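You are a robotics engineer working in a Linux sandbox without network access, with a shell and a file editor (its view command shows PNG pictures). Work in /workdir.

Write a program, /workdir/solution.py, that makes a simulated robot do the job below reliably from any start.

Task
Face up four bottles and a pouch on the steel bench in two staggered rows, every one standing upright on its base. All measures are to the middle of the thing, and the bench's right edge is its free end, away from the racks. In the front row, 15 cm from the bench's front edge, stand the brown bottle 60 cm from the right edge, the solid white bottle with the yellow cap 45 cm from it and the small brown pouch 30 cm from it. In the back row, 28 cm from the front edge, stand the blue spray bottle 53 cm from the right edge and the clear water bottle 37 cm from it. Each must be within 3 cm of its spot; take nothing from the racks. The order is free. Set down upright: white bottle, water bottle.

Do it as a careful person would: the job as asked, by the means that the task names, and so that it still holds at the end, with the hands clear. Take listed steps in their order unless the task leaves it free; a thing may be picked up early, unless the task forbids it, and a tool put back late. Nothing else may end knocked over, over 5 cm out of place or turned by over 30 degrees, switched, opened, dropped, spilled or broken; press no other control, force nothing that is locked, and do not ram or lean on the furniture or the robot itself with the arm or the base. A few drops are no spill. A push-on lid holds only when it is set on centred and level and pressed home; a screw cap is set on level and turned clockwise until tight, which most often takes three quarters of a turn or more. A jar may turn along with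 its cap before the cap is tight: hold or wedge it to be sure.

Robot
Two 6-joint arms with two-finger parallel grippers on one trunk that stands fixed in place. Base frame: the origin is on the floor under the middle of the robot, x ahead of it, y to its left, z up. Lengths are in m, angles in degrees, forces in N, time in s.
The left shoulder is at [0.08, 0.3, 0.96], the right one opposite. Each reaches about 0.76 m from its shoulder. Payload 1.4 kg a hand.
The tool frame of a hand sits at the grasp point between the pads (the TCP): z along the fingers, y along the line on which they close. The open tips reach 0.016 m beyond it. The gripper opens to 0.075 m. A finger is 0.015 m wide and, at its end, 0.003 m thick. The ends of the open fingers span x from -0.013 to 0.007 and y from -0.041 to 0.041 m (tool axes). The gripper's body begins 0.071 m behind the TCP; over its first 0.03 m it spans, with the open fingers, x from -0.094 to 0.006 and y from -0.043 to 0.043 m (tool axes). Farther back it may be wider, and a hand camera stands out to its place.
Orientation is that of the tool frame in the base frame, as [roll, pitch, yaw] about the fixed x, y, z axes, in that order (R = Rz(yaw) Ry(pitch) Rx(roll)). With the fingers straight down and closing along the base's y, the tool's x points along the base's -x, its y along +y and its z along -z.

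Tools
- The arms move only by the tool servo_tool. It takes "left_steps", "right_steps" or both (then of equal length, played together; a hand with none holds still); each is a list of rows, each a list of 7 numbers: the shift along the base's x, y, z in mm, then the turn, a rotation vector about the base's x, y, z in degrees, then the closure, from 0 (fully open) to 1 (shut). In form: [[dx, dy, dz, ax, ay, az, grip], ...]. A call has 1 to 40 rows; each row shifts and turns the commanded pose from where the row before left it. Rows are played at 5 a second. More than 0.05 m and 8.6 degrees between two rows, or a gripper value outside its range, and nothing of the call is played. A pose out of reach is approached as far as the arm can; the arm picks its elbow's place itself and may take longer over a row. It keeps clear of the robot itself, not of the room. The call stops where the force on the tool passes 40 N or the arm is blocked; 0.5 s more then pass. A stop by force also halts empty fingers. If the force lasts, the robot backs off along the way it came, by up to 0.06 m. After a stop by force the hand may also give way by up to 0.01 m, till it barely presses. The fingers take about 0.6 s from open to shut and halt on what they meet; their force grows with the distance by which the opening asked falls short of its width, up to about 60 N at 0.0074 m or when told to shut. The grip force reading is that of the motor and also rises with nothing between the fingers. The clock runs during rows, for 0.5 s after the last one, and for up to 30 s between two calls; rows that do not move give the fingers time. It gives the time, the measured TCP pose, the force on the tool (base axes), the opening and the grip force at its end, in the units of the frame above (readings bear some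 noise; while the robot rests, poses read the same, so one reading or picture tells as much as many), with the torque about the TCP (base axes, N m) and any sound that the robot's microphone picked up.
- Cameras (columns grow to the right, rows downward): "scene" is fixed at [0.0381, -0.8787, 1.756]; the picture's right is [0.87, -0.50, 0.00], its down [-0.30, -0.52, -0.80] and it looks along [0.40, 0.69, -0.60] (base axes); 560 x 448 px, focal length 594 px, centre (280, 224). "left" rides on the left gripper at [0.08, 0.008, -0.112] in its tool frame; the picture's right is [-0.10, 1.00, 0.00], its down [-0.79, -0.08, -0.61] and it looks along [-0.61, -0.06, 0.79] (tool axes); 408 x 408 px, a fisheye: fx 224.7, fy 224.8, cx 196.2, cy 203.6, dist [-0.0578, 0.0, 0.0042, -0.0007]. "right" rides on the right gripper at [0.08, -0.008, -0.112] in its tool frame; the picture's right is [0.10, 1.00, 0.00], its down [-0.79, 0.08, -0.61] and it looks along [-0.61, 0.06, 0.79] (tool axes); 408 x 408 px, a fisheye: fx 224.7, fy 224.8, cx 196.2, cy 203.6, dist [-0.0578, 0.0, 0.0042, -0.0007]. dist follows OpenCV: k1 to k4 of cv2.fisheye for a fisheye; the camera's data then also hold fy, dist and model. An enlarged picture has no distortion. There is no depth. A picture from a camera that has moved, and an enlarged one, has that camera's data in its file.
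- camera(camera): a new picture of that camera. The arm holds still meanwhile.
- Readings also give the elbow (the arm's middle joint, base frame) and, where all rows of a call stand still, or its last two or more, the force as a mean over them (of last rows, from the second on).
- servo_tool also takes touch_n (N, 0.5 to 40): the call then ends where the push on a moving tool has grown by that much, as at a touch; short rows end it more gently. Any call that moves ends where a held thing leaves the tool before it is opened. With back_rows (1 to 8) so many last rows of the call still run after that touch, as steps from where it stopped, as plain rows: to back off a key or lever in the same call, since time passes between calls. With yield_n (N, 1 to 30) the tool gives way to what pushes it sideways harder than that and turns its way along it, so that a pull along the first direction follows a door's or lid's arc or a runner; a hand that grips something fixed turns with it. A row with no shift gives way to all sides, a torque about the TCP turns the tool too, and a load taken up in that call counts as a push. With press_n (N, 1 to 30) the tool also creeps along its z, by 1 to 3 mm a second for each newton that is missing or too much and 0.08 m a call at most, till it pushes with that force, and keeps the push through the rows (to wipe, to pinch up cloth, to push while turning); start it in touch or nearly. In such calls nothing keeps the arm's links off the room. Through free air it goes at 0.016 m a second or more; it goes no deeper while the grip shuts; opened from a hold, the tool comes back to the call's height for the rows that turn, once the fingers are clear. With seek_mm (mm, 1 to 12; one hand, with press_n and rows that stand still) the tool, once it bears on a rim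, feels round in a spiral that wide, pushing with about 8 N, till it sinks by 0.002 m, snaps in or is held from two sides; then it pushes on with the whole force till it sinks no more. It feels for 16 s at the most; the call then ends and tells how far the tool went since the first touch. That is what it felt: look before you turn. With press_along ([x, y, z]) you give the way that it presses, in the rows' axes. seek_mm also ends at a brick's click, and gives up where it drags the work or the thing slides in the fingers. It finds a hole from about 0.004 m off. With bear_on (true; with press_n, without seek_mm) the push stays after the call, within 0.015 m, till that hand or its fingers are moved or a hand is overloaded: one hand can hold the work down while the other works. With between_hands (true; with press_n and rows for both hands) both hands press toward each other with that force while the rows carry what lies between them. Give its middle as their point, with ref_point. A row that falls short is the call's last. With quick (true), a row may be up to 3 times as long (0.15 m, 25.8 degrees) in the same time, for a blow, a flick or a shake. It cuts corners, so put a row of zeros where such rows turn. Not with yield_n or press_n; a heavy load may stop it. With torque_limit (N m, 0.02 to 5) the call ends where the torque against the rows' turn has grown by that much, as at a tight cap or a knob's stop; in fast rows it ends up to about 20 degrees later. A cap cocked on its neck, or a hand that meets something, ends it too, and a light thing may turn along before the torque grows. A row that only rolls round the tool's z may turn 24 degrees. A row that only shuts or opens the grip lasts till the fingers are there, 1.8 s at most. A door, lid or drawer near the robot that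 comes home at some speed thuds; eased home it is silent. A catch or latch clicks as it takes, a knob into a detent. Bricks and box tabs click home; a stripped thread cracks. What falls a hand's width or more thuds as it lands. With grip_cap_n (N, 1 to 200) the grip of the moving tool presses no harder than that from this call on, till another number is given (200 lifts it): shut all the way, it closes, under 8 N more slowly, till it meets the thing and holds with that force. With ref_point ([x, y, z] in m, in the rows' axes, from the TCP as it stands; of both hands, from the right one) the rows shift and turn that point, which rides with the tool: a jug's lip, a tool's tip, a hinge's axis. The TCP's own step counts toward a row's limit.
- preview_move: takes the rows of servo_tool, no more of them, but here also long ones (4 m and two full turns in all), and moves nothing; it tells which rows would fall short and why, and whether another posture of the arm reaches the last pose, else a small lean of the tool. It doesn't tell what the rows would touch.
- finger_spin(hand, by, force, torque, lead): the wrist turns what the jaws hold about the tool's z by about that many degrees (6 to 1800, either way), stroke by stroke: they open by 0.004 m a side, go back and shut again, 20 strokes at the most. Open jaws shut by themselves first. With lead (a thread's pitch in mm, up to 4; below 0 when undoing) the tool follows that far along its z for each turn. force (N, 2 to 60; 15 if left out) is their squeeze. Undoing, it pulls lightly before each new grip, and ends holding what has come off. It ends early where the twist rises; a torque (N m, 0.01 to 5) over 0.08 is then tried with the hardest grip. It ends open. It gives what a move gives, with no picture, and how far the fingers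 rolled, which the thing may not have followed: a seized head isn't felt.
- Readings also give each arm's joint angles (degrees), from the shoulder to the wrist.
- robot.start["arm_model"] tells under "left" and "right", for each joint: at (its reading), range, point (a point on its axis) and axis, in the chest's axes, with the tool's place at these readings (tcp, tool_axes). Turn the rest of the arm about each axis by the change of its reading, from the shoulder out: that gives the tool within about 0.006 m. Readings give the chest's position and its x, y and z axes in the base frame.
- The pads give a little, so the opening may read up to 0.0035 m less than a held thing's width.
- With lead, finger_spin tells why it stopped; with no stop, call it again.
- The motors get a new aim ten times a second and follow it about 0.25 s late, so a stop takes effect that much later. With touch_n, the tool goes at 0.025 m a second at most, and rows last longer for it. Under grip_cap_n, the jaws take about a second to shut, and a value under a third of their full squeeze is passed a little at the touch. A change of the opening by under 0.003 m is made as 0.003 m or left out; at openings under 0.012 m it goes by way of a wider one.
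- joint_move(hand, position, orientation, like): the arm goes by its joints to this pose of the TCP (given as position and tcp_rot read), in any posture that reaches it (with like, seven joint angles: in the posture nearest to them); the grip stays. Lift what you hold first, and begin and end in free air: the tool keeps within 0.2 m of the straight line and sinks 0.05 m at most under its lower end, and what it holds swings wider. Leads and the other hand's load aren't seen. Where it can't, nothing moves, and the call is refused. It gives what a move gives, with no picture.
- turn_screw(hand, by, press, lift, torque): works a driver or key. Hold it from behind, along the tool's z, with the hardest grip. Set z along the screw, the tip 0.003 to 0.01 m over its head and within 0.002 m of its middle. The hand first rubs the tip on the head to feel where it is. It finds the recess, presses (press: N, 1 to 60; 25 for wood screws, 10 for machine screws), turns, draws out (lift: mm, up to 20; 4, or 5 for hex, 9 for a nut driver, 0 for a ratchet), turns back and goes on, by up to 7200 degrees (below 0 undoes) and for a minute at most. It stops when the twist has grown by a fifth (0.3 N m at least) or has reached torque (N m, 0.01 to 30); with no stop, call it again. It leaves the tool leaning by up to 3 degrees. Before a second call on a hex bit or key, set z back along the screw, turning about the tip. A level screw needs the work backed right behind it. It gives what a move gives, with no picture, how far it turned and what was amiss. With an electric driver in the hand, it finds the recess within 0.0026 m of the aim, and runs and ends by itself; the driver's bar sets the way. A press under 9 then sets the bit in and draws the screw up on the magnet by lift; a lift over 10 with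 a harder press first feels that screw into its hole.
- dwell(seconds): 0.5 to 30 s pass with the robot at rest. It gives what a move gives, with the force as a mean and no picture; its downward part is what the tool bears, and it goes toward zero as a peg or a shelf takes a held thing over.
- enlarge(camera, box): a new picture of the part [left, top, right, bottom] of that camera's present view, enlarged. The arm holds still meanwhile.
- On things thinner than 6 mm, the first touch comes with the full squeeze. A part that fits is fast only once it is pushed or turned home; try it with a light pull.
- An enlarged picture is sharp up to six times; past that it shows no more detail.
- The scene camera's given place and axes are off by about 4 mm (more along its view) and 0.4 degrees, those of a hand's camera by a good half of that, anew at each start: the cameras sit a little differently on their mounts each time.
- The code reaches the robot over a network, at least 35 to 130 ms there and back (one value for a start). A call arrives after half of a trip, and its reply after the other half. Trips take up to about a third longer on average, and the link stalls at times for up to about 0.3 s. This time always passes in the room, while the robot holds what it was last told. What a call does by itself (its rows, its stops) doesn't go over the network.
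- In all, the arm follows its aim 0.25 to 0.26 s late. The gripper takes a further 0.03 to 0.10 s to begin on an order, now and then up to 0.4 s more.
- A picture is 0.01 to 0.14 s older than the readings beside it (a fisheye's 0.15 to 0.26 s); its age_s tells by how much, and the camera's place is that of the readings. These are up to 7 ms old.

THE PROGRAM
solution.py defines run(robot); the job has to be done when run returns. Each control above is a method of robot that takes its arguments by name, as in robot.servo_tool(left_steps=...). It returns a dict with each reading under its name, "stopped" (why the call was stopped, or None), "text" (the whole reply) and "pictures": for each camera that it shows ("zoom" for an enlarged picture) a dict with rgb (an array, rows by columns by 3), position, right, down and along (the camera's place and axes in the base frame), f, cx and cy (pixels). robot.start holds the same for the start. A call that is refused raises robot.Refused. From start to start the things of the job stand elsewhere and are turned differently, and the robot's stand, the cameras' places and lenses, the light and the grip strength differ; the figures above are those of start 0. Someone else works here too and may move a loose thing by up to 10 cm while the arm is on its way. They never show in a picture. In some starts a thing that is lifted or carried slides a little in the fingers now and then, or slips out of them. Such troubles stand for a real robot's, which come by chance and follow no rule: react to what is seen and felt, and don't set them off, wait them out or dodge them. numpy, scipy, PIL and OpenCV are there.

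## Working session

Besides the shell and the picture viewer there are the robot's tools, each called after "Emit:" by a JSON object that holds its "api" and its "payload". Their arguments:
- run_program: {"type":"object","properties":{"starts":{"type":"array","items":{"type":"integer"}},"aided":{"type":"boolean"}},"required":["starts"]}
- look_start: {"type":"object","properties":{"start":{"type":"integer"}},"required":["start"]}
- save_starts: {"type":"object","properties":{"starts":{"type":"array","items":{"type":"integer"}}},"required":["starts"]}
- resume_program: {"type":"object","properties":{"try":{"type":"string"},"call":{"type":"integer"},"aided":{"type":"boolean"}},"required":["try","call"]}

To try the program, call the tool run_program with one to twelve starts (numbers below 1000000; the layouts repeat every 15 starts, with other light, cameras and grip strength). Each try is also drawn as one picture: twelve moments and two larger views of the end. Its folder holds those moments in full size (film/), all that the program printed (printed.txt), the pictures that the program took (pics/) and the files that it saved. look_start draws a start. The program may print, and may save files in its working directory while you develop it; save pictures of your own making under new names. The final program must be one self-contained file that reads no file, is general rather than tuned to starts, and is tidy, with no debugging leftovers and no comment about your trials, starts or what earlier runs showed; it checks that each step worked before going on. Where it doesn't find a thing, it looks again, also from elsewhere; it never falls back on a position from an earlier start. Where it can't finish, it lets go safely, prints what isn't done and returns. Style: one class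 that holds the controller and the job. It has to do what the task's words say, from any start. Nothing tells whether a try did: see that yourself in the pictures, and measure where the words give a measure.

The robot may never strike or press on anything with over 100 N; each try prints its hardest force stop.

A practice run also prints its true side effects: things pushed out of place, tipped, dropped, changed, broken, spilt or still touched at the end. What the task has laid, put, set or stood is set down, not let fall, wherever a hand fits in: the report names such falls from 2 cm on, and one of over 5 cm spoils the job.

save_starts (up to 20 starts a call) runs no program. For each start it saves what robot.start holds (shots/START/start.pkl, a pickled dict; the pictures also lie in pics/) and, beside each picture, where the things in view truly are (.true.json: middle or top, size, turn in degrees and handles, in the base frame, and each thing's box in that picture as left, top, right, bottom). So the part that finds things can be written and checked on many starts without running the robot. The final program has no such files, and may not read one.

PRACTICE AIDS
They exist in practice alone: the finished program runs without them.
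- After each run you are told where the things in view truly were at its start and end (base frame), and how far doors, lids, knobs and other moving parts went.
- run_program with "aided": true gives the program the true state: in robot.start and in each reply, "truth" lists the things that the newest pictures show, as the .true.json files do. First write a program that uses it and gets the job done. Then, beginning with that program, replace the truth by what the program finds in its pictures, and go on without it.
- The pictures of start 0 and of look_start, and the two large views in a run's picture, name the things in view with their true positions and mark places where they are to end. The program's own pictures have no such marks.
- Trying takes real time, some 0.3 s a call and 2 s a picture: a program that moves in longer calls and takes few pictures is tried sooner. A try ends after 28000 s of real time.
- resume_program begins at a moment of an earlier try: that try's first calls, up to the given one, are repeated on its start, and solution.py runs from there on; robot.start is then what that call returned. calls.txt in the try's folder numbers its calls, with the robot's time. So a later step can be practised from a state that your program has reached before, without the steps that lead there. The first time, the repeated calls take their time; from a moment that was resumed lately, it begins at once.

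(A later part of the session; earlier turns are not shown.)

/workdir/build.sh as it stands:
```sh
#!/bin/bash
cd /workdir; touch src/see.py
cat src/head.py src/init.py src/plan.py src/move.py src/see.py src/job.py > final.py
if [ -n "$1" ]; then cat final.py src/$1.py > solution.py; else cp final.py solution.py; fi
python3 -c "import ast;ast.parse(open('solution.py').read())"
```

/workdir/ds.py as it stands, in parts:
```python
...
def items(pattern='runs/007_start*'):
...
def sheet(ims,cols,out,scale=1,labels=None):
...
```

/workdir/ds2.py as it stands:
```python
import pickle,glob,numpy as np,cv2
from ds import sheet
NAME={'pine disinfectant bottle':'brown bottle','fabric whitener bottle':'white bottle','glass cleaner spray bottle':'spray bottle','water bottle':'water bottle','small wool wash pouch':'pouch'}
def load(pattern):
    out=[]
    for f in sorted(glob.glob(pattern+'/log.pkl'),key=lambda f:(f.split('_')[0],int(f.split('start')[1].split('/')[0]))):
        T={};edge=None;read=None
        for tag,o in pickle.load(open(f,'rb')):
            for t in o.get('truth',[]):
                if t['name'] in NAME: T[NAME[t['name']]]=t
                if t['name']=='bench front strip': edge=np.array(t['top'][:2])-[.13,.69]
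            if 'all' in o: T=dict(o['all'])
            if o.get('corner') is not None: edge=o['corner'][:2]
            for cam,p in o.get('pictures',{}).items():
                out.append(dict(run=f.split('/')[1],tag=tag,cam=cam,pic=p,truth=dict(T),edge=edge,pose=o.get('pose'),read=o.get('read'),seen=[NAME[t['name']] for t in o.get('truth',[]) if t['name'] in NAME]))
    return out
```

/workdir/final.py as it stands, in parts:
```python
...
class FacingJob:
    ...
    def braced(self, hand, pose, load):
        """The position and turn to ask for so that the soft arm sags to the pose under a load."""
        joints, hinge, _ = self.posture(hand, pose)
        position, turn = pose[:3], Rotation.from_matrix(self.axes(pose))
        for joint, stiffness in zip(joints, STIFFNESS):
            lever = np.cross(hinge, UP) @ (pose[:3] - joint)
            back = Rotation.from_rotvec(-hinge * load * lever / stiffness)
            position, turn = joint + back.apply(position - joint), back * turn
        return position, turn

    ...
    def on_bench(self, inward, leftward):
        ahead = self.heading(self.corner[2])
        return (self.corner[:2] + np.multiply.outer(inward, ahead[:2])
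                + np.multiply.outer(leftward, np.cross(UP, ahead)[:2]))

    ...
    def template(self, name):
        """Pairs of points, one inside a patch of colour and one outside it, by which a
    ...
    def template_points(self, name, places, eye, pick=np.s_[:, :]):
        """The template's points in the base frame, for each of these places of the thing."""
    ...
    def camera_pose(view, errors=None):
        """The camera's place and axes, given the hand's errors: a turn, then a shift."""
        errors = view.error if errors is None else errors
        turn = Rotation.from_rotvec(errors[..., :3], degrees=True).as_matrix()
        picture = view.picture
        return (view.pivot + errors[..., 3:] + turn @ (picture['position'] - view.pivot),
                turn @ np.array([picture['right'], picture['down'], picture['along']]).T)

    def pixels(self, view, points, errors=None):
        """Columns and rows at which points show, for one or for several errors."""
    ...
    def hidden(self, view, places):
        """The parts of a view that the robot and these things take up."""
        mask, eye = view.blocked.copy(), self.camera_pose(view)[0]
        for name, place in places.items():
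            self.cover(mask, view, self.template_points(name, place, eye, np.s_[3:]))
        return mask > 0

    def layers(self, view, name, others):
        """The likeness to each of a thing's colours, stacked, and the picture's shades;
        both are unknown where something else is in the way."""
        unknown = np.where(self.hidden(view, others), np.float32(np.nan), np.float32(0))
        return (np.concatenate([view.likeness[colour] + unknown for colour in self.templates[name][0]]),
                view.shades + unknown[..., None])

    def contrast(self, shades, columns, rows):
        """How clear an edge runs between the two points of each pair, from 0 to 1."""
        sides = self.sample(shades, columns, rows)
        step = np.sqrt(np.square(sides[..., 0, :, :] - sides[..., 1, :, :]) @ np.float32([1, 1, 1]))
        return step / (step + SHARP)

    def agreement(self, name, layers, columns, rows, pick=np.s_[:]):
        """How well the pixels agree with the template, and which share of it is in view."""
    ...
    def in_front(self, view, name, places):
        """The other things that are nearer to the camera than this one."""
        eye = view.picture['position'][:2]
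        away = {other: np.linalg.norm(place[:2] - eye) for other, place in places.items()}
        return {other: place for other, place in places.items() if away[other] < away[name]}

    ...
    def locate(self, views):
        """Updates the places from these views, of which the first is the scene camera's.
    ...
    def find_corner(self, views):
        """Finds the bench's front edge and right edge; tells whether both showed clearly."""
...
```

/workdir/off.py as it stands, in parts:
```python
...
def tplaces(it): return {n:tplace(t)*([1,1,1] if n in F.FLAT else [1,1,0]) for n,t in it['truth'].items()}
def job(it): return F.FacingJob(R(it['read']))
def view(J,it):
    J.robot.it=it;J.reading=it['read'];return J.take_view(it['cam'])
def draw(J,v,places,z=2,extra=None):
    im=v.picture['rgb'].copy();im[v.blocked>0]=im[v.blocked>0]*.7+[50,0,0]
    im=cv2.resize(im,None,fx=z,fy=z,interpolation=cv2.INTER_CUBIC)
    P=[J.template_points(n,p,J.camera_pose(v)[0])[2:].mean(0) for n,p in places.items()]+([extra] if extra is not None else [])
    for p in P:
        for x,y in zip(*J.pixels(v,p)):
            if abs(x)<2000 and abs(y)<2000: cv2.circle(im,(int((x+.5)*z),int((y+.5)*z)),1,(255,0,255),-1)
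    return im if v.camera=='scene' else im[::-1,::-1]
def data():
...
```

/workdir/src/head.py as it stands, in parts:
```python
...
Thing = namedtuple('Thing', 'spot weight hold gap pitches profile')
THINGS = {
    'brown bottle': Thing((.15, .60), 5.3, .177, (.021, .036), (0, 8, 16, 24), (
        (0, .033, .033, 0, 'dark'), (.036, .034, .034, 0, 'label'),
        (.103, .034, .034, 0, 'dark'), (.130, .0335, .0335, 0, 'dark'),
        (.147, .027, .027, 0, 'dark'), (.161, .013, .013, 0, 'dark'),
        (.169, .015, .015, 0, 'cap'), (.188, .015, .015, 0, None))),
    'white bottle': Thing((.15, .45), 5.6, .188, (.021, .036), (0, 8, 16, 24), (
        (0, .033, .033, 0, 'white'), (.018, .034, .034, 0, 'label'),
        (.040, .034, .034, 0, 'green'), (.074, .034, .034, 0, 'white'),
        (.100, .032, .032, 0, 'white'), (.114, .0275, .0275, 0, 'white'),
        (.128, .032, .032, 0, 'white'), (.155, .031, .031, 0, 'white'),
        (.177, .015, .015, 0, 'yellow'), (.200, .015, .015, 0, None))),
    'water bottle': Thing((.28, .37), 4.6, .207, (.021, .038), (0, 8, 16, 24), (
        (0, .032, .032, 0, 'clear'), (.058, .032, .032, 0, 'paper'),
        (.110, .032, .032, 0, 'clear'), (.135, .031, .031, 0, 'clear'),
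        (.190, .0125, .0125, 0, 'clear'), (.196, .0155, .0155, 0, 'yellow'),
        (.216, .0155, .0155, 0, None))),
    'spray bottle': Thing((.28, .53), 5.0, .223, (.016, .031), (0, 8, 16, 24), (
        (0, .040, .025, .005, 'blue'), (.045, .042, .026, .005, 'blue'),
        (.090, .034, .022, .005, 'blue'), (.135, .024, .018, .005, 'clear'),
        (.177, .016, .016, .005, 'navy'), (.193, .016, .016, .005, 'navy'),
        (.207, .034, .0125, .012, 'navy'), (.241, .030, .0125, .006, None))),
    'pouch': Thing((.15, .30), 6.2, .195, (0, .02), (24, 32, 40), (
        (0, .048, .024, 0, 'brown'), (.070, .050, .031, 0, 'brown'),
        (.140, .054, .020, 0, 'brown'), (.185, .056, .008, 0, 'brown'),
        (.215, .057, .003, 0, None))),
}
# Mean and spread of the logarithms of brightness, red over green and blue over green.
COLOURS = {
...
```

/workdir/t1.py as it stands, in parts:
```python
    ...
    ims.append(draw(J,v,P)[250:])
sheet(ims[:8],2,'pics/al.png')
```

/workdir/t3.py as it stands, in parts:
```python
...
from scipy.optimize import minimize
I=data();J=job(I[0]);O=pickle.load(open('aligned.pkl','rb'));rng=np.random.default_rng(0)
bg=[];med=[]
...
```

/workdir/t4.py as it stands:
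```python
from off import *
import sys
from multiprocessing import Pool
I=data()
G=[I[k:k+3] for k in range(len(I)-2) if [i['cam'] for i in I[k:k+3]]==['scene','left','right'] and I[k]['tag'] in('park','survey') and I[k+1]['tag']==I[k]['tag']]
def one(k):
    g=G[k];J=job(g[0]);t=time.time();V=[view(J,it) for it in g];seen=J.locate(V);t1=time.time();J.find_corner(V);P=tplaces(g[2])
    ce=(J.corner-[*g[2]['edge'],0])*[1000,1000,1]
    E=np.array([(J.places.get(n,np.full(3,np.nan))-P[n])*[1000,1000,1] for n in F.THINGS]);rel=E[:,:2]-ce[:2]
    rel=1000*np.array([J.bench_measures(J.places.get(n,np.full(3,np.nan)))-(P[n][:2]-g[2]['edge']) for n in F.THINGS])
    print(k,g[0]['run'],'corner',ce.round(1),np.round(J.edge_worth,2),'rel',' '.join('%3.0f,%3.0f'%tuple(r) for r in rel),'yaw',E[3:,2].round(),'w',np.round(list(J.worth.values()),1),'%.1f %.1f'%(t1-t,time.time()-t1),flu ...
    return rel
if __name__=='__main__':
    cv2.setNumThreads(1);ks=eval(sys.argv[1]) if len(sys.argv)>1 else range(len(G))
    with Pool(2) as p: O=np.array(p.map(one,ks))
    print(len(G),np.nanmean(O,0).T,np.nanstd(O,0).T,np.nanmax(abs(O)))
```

```bash
cd /workdir && cat > t5.py <<'E'
from off import *
I=data();J=job(I[0]);O=pickle.load(open('aligned.pkl','rb'));ims=[]
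def edges(e,zs=(.9,.872)):
    return np.array([[e[0],e[1]+u,z] for u in np.arange(0,.9,.015) for z in zs]+[[e[0]+v,e[1],.9] for v in np.arange(0,.7,.015)])
for run,cam in [('007_start4','right'),('007_start11','right'),('007_start4','scene'),('007_start2','scene')]:
    k=[k for k,i in enumerate(I) if i['run']==run and i['cam']==cam][0];it=I[k];v=view(J,it);v.error=O[k][0]
    if cam=='scene': v.pivot=v.picture['position']
    im=draw(J,v,tplaces(it),3,edges(it['edge']));ims.append(im[600:,300:1200] if cam!='scene' else im[650:1300,700:1600])
sheet(ims,2,'pics/al.png')
E
python3 t5.py; cat shots/0/pics/*scene*.true.json | python3 -c "
import json,sys
T=json.load(sys.stdin);T=T if isinstance(T,list) else T.get('things',T)
for t in T:
    if 'bench' in t['name'] or 'spot' in t['name'] or 'place' in t['name']: print(t)"
```

```text
{'name': 'bench front strip', 'top': [0.49, 0.315, 0.9], 'size': [1.36, 0.26], 'yaw': -90.0}
{'name': 'stock bench', 'top': [0.879, 0.315, 0.9], 'size': [1.36, 0.487], 'yaw': -90.0}
```

View /workdir/pics/al.png

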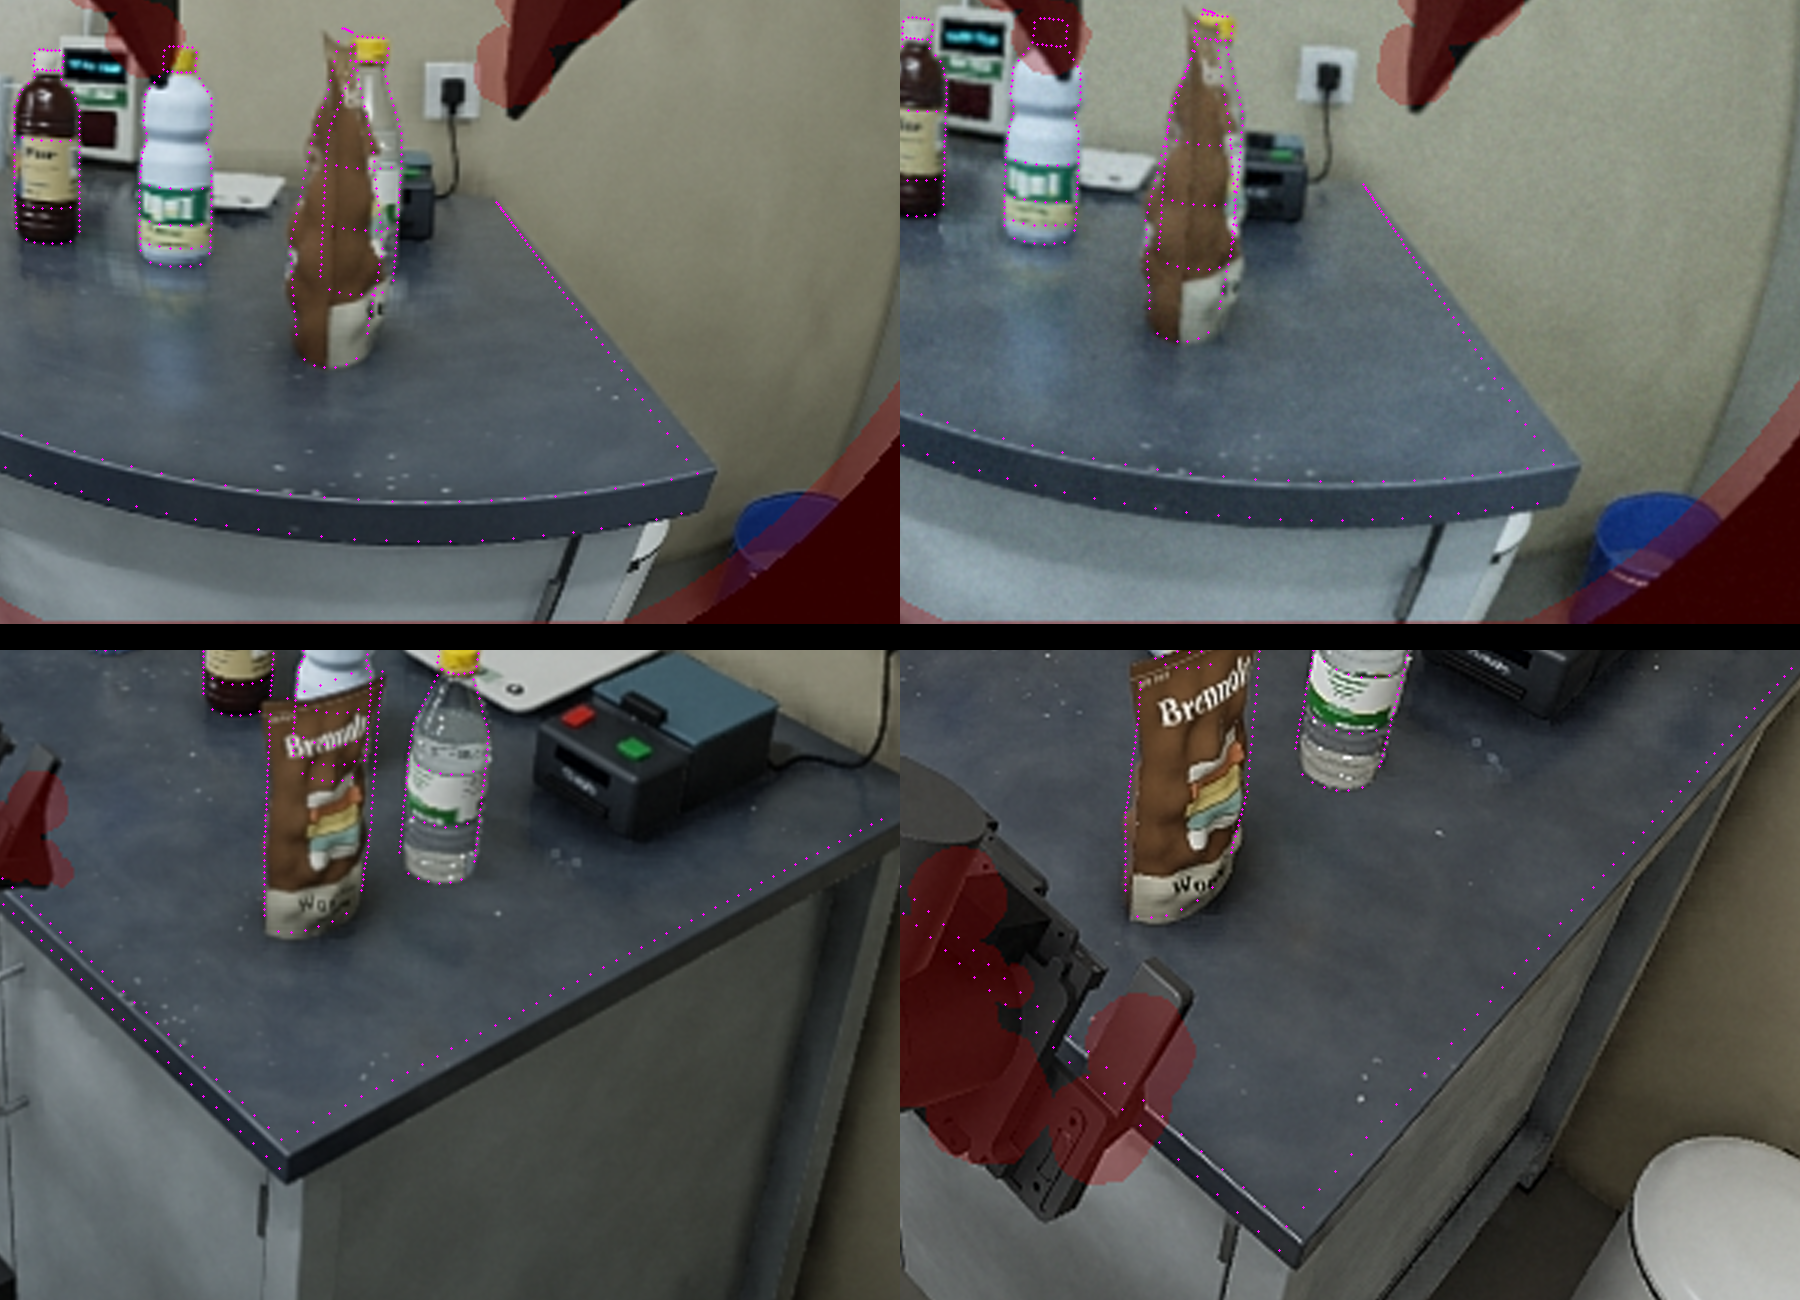

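View /workdir/start0/pics/000_scene.png

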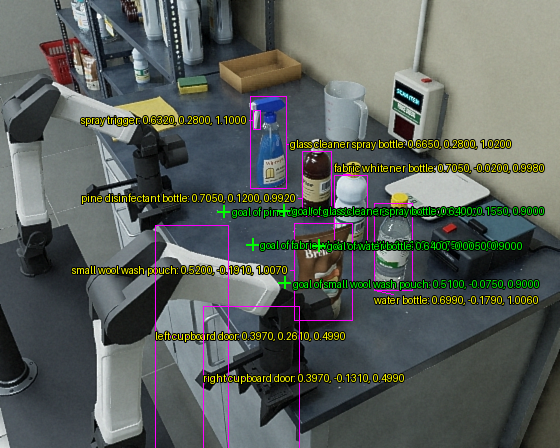

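```bash
cd /workdir && cat > t6.py <<'E'
from off import *
I=data();J=job(I[0]);O=pickle.load(open('aligned.pkl','rb'))
R={}
ks=[k for k,i in enumerate(I) if i['tag'] in('park',) ]
ds=np.arange(-.03,.012,.001)
for k in ks:
    it=I[k];v=view(J,it);v.error=O[k][0]
    if it['cam']=='scene': v.pivot=v.picture['position']
    sh=np.where(J.hidden(v,tplaces(it))[...,None],np.float32(np.nan),v.shades);e=it['edge'];L=np.linspace(.02,.8,80)
    out=[]
    for front,z in((1,.9),(1,.87),(0,.9),(0,.87)):
        d=ds[:,None,None]+np.array([-.002,.002])[:,None]+0*L
        P=np.stack([e[0]+d,e[1]+L+0*d,z+0*d],-1) if front else np.stack([e[0]+L*.7+0*d,e[1]+d,z+0*d],-1)
        c=J.contrast(sh,*J.pixels(v,P));n=np.isfinite(c).mean();c=np.nansum(c,-1)/80/max(n,.01)
        out.append((ds[c.argmax()]*1000,c.max(),np.median(c),n))
    R.setdefault(it['cam'],[]).append(out)
for cam,o in R.items():
    o=np.array(o);print(cam)
    for j,nm in enumerate(('front top','front low','right top','right low')): m=o[:,j,3]>.2;print('  ',nm,o[m,j,0].round(),o[m,j,1].round(2),o[m,j,2].round(2))
E
python3 t6.py
```

```text
scene
   front top [ -1. -21. -15. -26.  -2.   0.  -1.  -2. -10. -17. -10.  -2.] [0.32 0.37 0.48 0.53 0.39 0.52 0.49 0.26 0.39 0.45 0.47 0.53] [0.05 0.16 0.17 0.16 0.03 0.1  0.09 0.05 0.14 0.21 0.12 0.06]
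   front low [ -2.  -6.  -4.  -6. -12.  -3. -16.  -2.  -5.  -7.  -5. -10.] [0.31 0.36 0.51 0.45 0.37 0.51 0.49 0.26 0.41 0.48 0.47 0.53] [0.05 0.15 0.17 0.14 0.05 0.11 0.09 0.05 0.14 0.23 0.13 0.06]
   right top [-15. -10. -15.  -4.  -3. -12.  -6.] [0.27 0.36 0.46 0.24 0.17 0.31 0.42] [0.13 0.04 0.03 0.06 0.03 0.12 0.04]
   right low [ -5. -11.   8.  -7. -13. -10. -17.] [0.27 0.36 0.47 0.07 0.04 0.32 0.05] [0.13 0.03 0.1  0.04 0.03 0.12 0.03]
left
   front top [-14. -13. -10. -28.  -8. -11.  -6. -12. -15. -15. -12.] [0.44 0.3  0.45 0.52 0.45 0.47 0.39 0.45 0.37 0.4  0.43] [0.06 0.06 0.05 0.16 0.07 0.04 0.07 0.04 0.04 0.04 0.05]
   front low [-10.  -8.  -6.  -2.  -6.  -7.  -4.  -8. -10.  -9.  -9.] [0.46 0.47 0.46 0.57 0.61 0.58 0.35 0.37 0.38 0.4  0.51] [0.06 0.09 0.05 0.09 0.03 0.03 0.06 0.06 0.04 0.05 0.04]
   right top [] [] []
   right low [] [] []
right
   front top [-10.  -3.  -3.  -5.  -4.  -9.  -8.  -9.  -7.  -8.  -5. -30.] [0.47 0.42 0.34 0.36 0.55 0.52 0.55 0.47 0.37 0.42 0.33 0.41] [0.05 0.09 0.09 0.07 0.13 0.06 0.1  0.05 0.06 0.06 0.09 0.15]
   front low [-7.  0. -3. -3. -8. -4. -6. -4.  1.] [0.63 0.45 0.47 0.45 0.45 0.38 0.46 0.38 0.44] [0.04 0.06 0.12 0.07 0.06 0.07 0.07 0.08 0.06]
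   right top [-14. -10.  -8. -10.  -7.  -5.  -7. -10. -10. -13.  -8. -15.] [0.17 0.25 0.19 0.18 0.26 0.27 0.24 0.19 0.18 0.17 0.18 0.24] [0.03 0.03 0.05 0.03 0.03 0.03 0.02 0.03 0.03 0.04 0.03 0.02]
   right low [-14. -22. -30. -30. -26. -24. -26. -30. -30. -30. -30. -27.] [0.02 0.26 0.16 0.1  0.25 0.26 0.23 0.02 0.1  0.07 0.04 0.25] [0.02 0.04 0.03 0.02 0.02 0.03 0.02 0.02 0.02 0.03 0.02 0.02]
```

```bash
cd /workdir && cat > t7.py <<'E'
from off import *
from multiprocessing import Pool
import sys
I=data();J=job(I[0]);O=pickle.load(open('aligned.pkl','rb'))
def fit(n):
    V=[]
    for k in np.random.default_rng(len(n)).permutation(len(I)):
        it=I[k]
        if n not in O[k][2] or O[k][2][n][1]<.5 or (it['cam']=='scene' and k%2): continue
        v=view(J,it);v.error=O[k][0];P=tplaces(it)
        if it['cam']=='scene': v.pivot=v.picture['position']
        L=J.layers(v,n,J.in_front(v,n,P));v.likeness=v.tones=v.shades=None;V.append((v,L,P[n],J.camera_pose(v)[0]))
        if len(V)>=90: break
    pr=[list(r) for r in F.THINGS[n].profile]
    def sc(pr):
        F.THINGS[n]=F.THINGS[n]._replace(profile=tuple(map(tuple,pr)));J.templates[n]=J.template(n);t=0
        for v,L,p,eye in V:
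            f,s=J.agreement(n,L,*J.pixels(v,J.template_points(n,p,eye)));t+=f/s
        return t/len(V)
    best=b0=sc(pr)
    for step in(.003,.002,.001,.001):
        for r in range(len(pr)):
            for cols in ([[0]] if r else [])+([[1],[2]]+([[3]] if n=='spray bottle' else []) if n in F.FLAT else [[1,2]]):
                for d in(step,-step):
                    q=[list(x) for x in pr]
                    for c in cols: q[r][c]=round(q[r][c]+d*(1 if c==0 or n in F.FLAT else .5),4)
                    if min(q[r][1:3])<.002 or (np.diff([x[0] for x in q])<=0).any(): continue
                    s=sc(q)
                    if s>best+.0004: best,pr=s,q;break
    print(n,round(b0,3),round(best,3),[tuple(r) for r in pr],flush=True)
if __name__=='__main__':
    cv2.setNumThreads(1)
    with Pool(2) as p: p.map(fit,list(F.THINGS),1)
E
python3 - <<'E'
h=open('/workdir/src/head.py').read()
h=h.replace("(.188, .015, .015, 0, None)","(.186, .015, .015, 0, None)").replace("(.200, .015, .015, 0, None)","(.198, .015, .015, 0, None)").replace("(.216, .0155, .0155, 0, None)","(.214, .0155, .0155, 0, None)")
open('/workdir/src/head.py','w').write(h)
E
./build.sh dev; export OMP_NUM_THREADS=1 OPENBLAS_NUM_THREADS=1; python3 t2.py | grep -E '^(scene|left|right)'; time python3 t7.py
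```

```text
scene 98 [-0.121 -0.107 -0.023  1.839  3.393 -0.444] [0.191 0.294 0.221 2.343 3.298 3.139]
left 103 [ 0.725 -1.518 -0.142 -5.479  1.05   0.073] [2.803 2.899 1.424 5.671 2.7   5.793]
right 106 [-0.132  0.688  0.415 -0.597  0.415 -0.607] [1.423 2.674 1.084 4.67  3.002 4.684]
brown bottle 1.001 1.106 [(0, 0.0315, 0.0315, 0, 'dark'), (0.041, 0.035, 0.035, 0, 'label'), (0.105, 0.0335, 0.0335, 0, 'dark'), (0.127, 0.032, 0.032, 0, 'dark'), (0.147, 0.027, 0.027, 0, 'dark'), (0.161, 0.013, 0.013, 0, 'dark'), (0.167, 0.015, 0.015, 0, 'cap'), (0.186, 0.015, 0.015, 0, None)]
white bottle 1.067 1.087 [(0, 0.0305, 0.0305, 0, 'white'), (0.018, 0.0355, 0.0355, 0, 'label'), (0.039, 0.034, 0.034, 0, 'green'), (0.074, 0.034, 0.034, 0, 'white'), (0.103, 0.0335, 0.0335, 0, 'white'), (0.114, 0.029, 0.029, 0, 'white'), (0.128, 0.0335, 0.0335, 0, 'white'), (0.156, 0.0315, 0.0315, 0, 'white'), (0.176, 0.014, 0.014, 0, 'yellow'), (0.198, 0.015, 0.015, 0, None)]
water bottle 0.679 0.7 [(0, 0.0305, 0.0305, 0, 'clear'), (0.065, 0.033, 0.033, 0, 'paper'), (0.109, 0.0335, 0.0335, 0, 'clear'), (0.135, 0.031, 0.031, 0, 'clear'), (0.19, 0.0125, 0.0125, 0, 'clear'), (0.195, 0.0155, 0.0155, 0, 'yellow'), (0.214, 0.0155, 0.0155, 0, None)]
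pouch 0.791 0.856 [(0, 0.045, 0.027, 0, 'brown'), (0.07, 0.047, 0.031, 0, 'brown'), (0.137, 0.047, 0.019, 0, 'brown'), (0.185, 0.056, 0.007, 0, 'brown'), (0.208, 0.057, 0.002, 0, None)]
spray bottle 0.759 0.833 [(0, 0.04, 0.027, 0.005, 'blue'), (0.048, 0.045, 0.019, 0.005, 'blue'), (0.087, 0.035, 0.017, 0.005, 'blue'), (0.132, 0.024, 0.021, 0.005, 'clear'), (0.178, 0.014, 0.016, 0.005, 'navy'), (0.2, 0.014, 0.011, 0.005, 'navy'), (0.212, 0.037, 0.0125, 0.012, 'navy'), (0.236, 0.035, 0.0125, 0.001, None)]
real	0m59.740s
user	1m16.187s
sys	0m3.442s
```

```bash
cd /workdir && python3 - <<'E'
h=open('/workdir/src/head.py').read()
a=h.index("THINGS = {");b=h.index("# Mean and spread")
h=h[:a]+"""THINGS = {
    'brown bottle': Thing((.15, .60), 5.3, .177, (.021, .036), (0, 8, 16, 24), (
        (0, .032, .032, 0, 'dark'), (.040, .034, .034, 0, 'label'),
        (.105, .034, .034, 0, 'dark'), (.128, .033, .033, 0, 'dark'),
        (.147, .027, .027, 0, 'dark'), (.161, .013, .013, 0, 'dark'),
        (.167, .015, .015, 0, 'cap'), (.186, .015, .015, 0, None))),
    'white bottle': Thing((.15, .45), 5.6, .188, (.021, .036), (0, 8, 16, 24), (
        (0, .031, .031, 0, 'white'), (.018, .0345, .0345, 0, 'label'),
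        (.039, .034, .034, 0, 'green'), (.074, .034, .034, 0, 'white'),
        (.102, .0335, .0335, 0, 'white'), (.114, .029, .029, 0, 'white'),
        (.128, .0335, .0335, 0, 'white'), (.156, .0315, .0315, 0, 'white'),
        (.176, .0145, .0145, 0, 'yellow'), (.198, .015, .015, 0, None))),
    'pouch': Thing((.15, .30), 6.2, .195, (.0007, .02), (24, 32, 40), (
        (0, .046, .027, 0, 'brown'), (.070, .048, .031, 0, 'brown'),
        (.137, .049, .019, 0, 'brown'), (.185, .056, .007, 0, 'brown'),
        (.212, .057, .002, 0, None))),
    'spray bottle': Thing((.28, .53), 5.0, .223, (.016, .031), (0, 8, 16, 24), (
        (0, .040, .026, .005, 'blue'), (.048, .044, .024, .005, 'blue'),
        (.087, .035, .020, .005, 'blue'), (.132, .024, .020, .005, 'clear'),
        (.178, .015, .016, .005, 'navy'), (.200, .014, .012, .005, 'navy'),
        (.212, .036, .0125, .011, 'navy'), (.238, .034, .0125, .002, None))),
    'water bottle': Thing((.28, .37), 4.6, .205, (.021, .038), (0, 8, 16, 24), (
        (0, .031, .031, 0, 'clear'), (.063, .0325, .0325, 0, 'paper'),
        (.109, .0325, .0325, 0, 'clear'), (.135, .031, .031, 0, 'clear'),
        (.190, .0125, .0125, 0, 'clear'), (.195, .0155, .0155, 0, 'yellow'),
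        (.214, .0155, .0155, 0, None))),
}
"""+h[b:]
open('/workdir/src/head.py','w').write(h)
E
./build.sh dev; export OMP_NUM_THREADS=1 OPENBLAS_NUM_THREADS=1; python3 t2.py | grep -E '^(scene|left|right)'
cat > t8.py <<'E'
from off import *
I=data();J=job(I[0]);O=pickle.load(open('aligned.pkl','rb'));ims=[]
def crop(k,n,z=3):
    it=I[k];v=view(J,it);v.error=O[k][0];P=tplaces(it)
    if it['cam']=='scene': v.pivot=v.picture['position']
    c,r=J.pixels(v,J.template_points(n,P[n],J.camera_pose(v)[0]));z=int(np.clip(560/np.ptp(r),2,6));im=draw(J,v,{n:P[n]},z)
    if it['cam']!='scene': c,r=407-c,407-r
    x,y=int(c.mean()*z),int((r.min()+r.max())/2*z);im=np.pad(im,((400,400),(400,400),(0,0)));return im[y+400-320:y+400+320,x+400-150:x+400+150]
f=lambda run,tag,cam:[k for k,i in enumerate(I) if i['run']==run and i['tag']==tag and i['cam']==cam][0]
for a in [('007_start7','park','scene'),('007_start12','park','scene'),('013_start0','close spray bottle','left'),('013_start4','close spray bottle','left'),('013_start1','close white bottle','right'),('007_start10','brown','left')]: ims.append(crop(f(*a),'spray bottle'))
for a in [('007_start1','park','scene'),('007_start6','park','scene'),('007_start8','park','scene'),('013_start0','close white bottle','left'),('013_start4','close pouch','right'),('013_start8','close pouch','right')]: ims.append(crop(f(*a),'pouch'))
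sheet(ims,6,'pics/al.png')
E
python3 t8.py
```

```text
scene 98 [-0.05  -0.112 -0.001  2.706  3.218 -2.665] [0.185 0.273 0.231 2.88  3.756 3.43 ]
left 103 [ 0.722 -1.434 -0.306 -3.929  1.044 -0.184] [2.714 2.809 1.386 5.622 2.547 6.179]
right 106 [-0.145  0.675  0.371 -0.565  0.928 -1.105] [1.402 2.566 1.059 4.306 3.254 4.839]
```

View /workdir/pics/al.png

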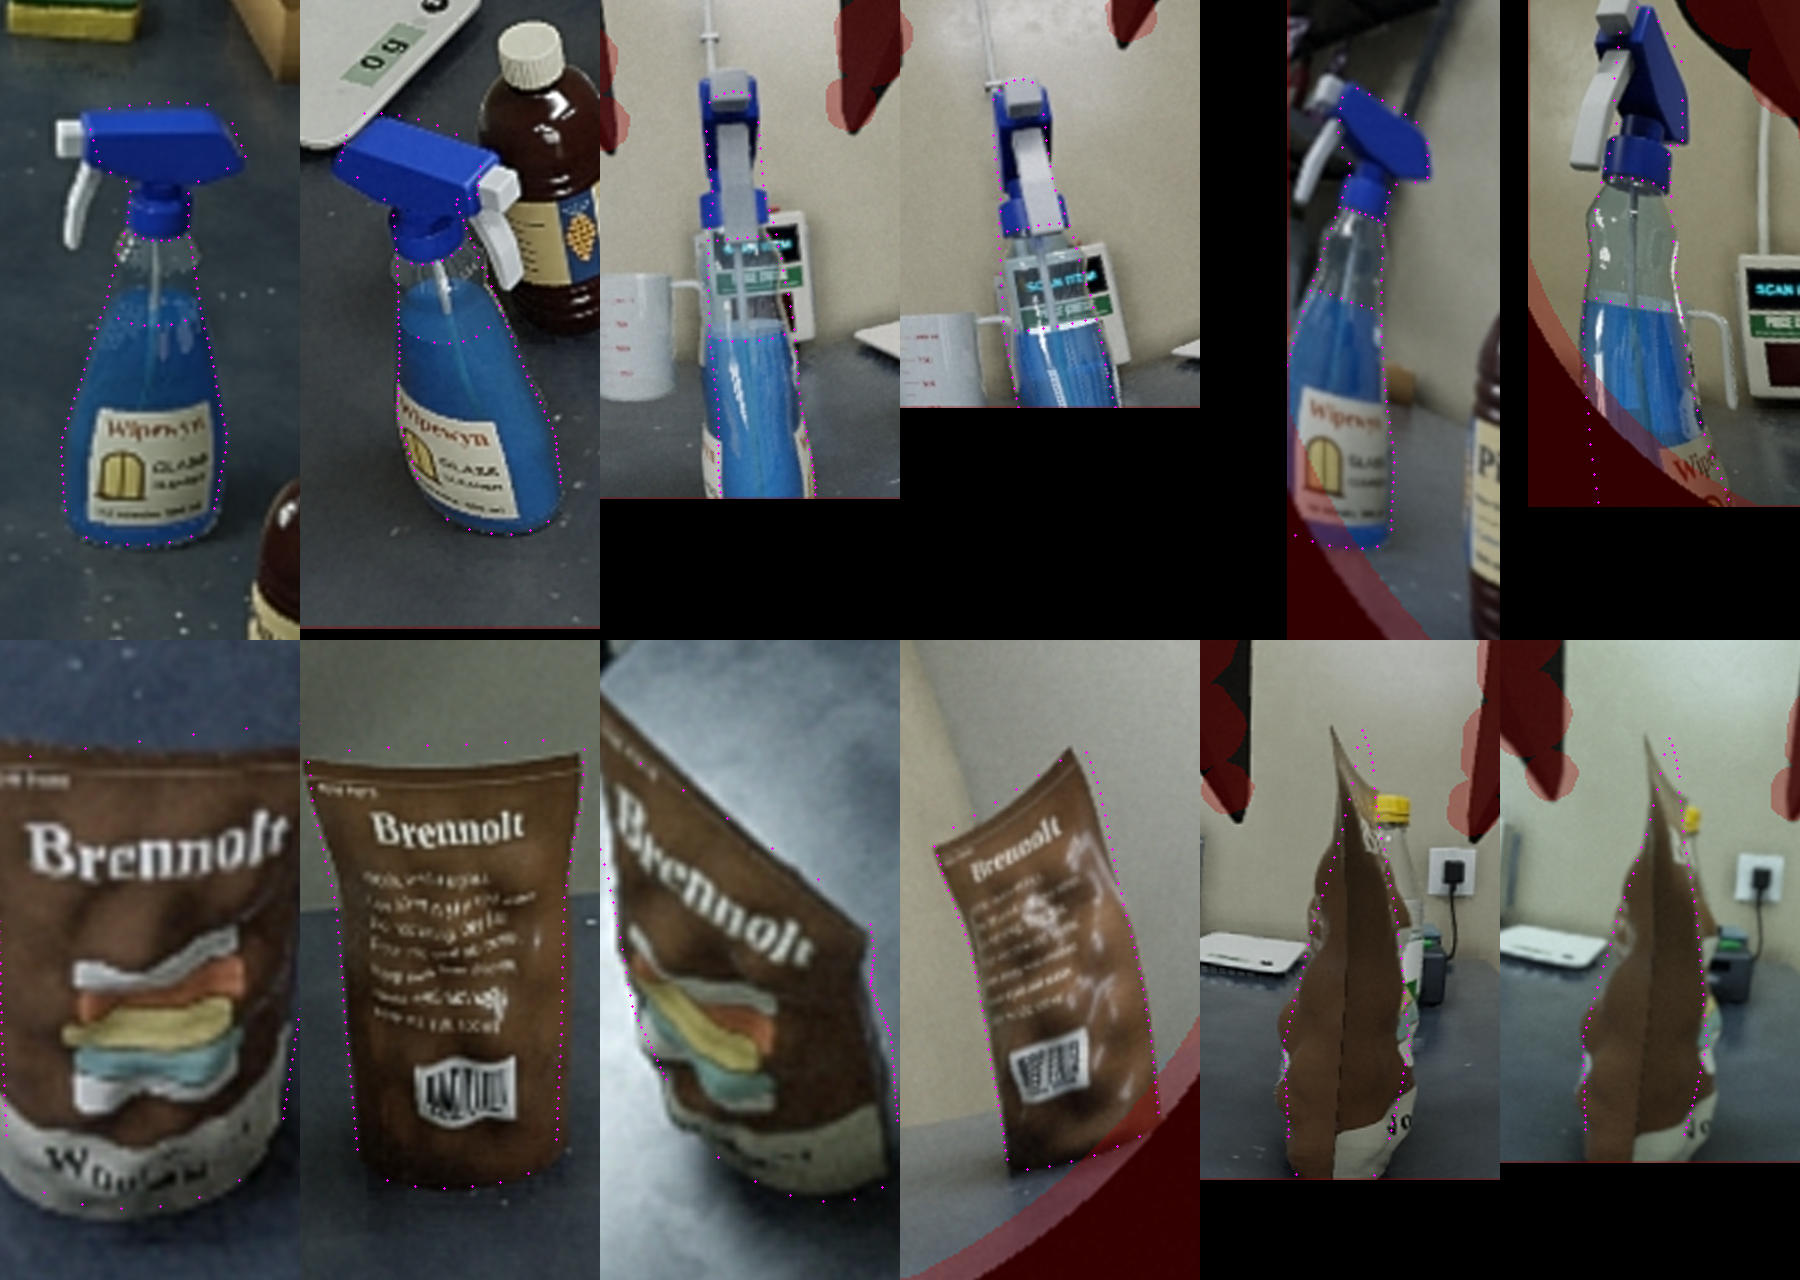

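```bash
cd /workdir && python3 - <<'E'
s=open('t4.py').read()
s=s.replace("g=G[k];","g=G[k];edge=g[2]['edge']-[.007,.010];").replace("[*g[2]['edge'],0]","[*edge,0]").replace("P[n][:2]-g[2]['edge']","P[n][:2]-edge")
s=s.replace("'w',np.round(list(J.worth.values()),1),'%.1f %.1f'%(t1-t,time.time()-t1)","'w',np.round(min(J.worth.values()),1),'%.0f'%(time.time()-t),(V[2].error[3:]*1000).round()")
open('t4.py','w').write(s)
E
export OMP_NUM_THREADS=1 OPENBLAS_NUM_THREADS=1; time python3 t4.py 'list(range(12))+[12,24,30,36,45]'
```

```text
0 007_start1 corner [-10.4 -11.5   0.3] [0.48 0.08] rel  -1, -1  -1, -0  -6, -2  -1, -1  -0,  1 yaw [-2.  0.] w 0.9 6 [-12.  -7.   0.]
3 007_start4 corner [-3.3 -0.3  0.5] [1.14 0.75] rel   6,  9   8,  8   5,  8   6,  9   2,  3 yaw [-1.  0.] w 1.0 6 [-5. 12.  1.]
1 007_start2 corner [-1.   6.5  0.7] [1.06 0.48] rel   6,  2   2,  1  -4, -2   8,  6   2, -3 yaw [-0.  0.] w 1.2 7 [0. 4. 0.]
4 007_start6 corner [ 3.1  7.1 -0.1] [0.78 0.25] rel   1, -6  -1, -5  -5, -2   2, -7  -0, -5 yaw [3. 0.] w 1.3 9 [-2. 14.  6.]
2 007_start3 corner [2.7 3.3 0.3] [1.17 0.38] rel  -0,  0  -0,  0  -5,  0   1,  1  -1, -1 yaw [0. 0.] w 1.1 7 [-2.  3.  3.]
5 007_start7 corner [-0.   1.2 -0.1] [0.59 0.17] rel   1, -3   0, -4  -5, -5   1, -3   1, -4 yaw [2. 0.] w 0.9 6 [-4. -4.  7.]
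6 007_start8 corner [-10.9   0.4  -0.2] [0.74 0.26] rel   0,  1   1, -0  -4, -0   1,  3   1, -3 yaw [-1.  0.] w 1.0 7 [-15.   1.   6.]
9 007_start11 corner [ 2.2 -0.   0.3] [1.25 0.43] rel   3,  3   3,  2  -0,  2   3,  3   3, -0 yaw [-2.  0.] w 0.9 6 [-3.  6.  0.]
10 007_start12 corner [-1.  -1.3  0.2] [1.05 0.28] rel   5, -6   5, -6  -5,  0   7, -5   3, -6 yaw [1. 0.] w 1.0 5 [-5.  1.  3.]
7 007_start9 corner [ 4.1 -6.   0.1] [0.73 0.08] rel   7,  1   5,  1  -2, -1   8,  3   4,  0 yaw [-3.  0.] w 1.1 7 [-1. -3.  2.]
11 007_start13 corner [ -5.4 -13.5   0.6] [0.82 0.04] rel  -1,  7  -2,  5  -7, -3  -2, 12  -3,  1 yaw [-3.  0.] w 0.8 6 [  1. -21.  -6.]
8 007_start10 corner [-2.5  5.1  0. ] [1.22 0.13] rel   1, -7   0, -6  -6, -1   3, -7  -1, -5 yaw [1. 0.] w 1.0 7 [-8.  5.  4.]
12 013_start0 corner [ 7.1 -1.6  0.6] [1.33 0.9 ] rel   4,  3   2,  3  -5,  2   4,  4  -0,  0 yaw [1. 0.] w 1.3 8 [ 4.  2. -2.]
36 013_start4 corner [-4.5 -1.3  0.4] [0.98 0.84] rel   4, 11   3,  8  -3,  1   7, 12   1, -0 yaw [-3.  0.] w 0.6 8 [-6.  3.  2.]
24 013_start1 corner [-11.6  -9.7  -0. ] [0.46 0.08] rel  -4, -1  -2, -1  -6, -3  -3, -1  -0,  0 yaw [-2.  0.] w 0.7 8 [-11.  -9.  -4.]
45 013_start8 corner [-10.5  83.2  -0.1] [0.65 0.11] rel  -1,-80  -1,-82  -6,-82   2,-80  -5,-79 yaw [-1.  0.] w 0.6 8 [-7.  1.  2.]
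30 013_start1 corner [-16.2 -18.1   0.1] [0.44 0.07] rel   3,  6   2,  6   3,  5   1,  9   3,  6 yaw [-7.  0.] w 0.4 8 [-16.  -7.   0.]
51 [[ 1.917  1.476 -3.706  2.848  0.533]
 [-3.551 -4.155 -4.84  -2.412 -5.57 ]] [[ 2.912  2.718  3.214  3.347  2.163]
 [19.662 20.021 19.604 20.262 18.644]] 82.3823446502463
real	1m5.215s
user	1m27.906s
sys	0m4.904s
```

```bash
cd /workdir && cat > t9.py <<'E'
from t4 import *
def prep(k):
    g=G[k];J=job(g[0]);V=[view(J,it) for it in g];J.locate(V);return [v.error for v in V],J.places
if __name__=='__main__':
    cv2.setNumThreads(1)
    with Pool(2) as p: O=p.map(prep,range(len(G)))
    pickle.dump(O,open('located.pkl','wb'))
    g=G[45];J=job(g[0]);V=[view(J,it) for it in g];J.places=O[45][1]
    for v,e in zip(V,O[45][0]): v.error=e
    J.find_corner(V);e=J.corner;print(e,g[0]['edge'])
    X=np.array([[*J.on_bench(0,u),z] for u in np.arange(0,.9,.015) for z in (.9,.872)]+[[*J.on_bench(v,0),.9] for v in np.arange(0,.5,.015)])
    sheet([draw(J,V[0],J.places,2,X),draw(J,V[2],J.places,2,X)],2,'pics/al.png',.8)
E
export OMP_NUM_THREADS=1 OPENBLAS_NUM_THREADS=1; time python3 t9.py
```

```text
[ 0.292 -0.352 -0.112] [ 0.31  -0.425]
real	3m1.510s
user	4m0.958s
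sys	0m12.829s
```

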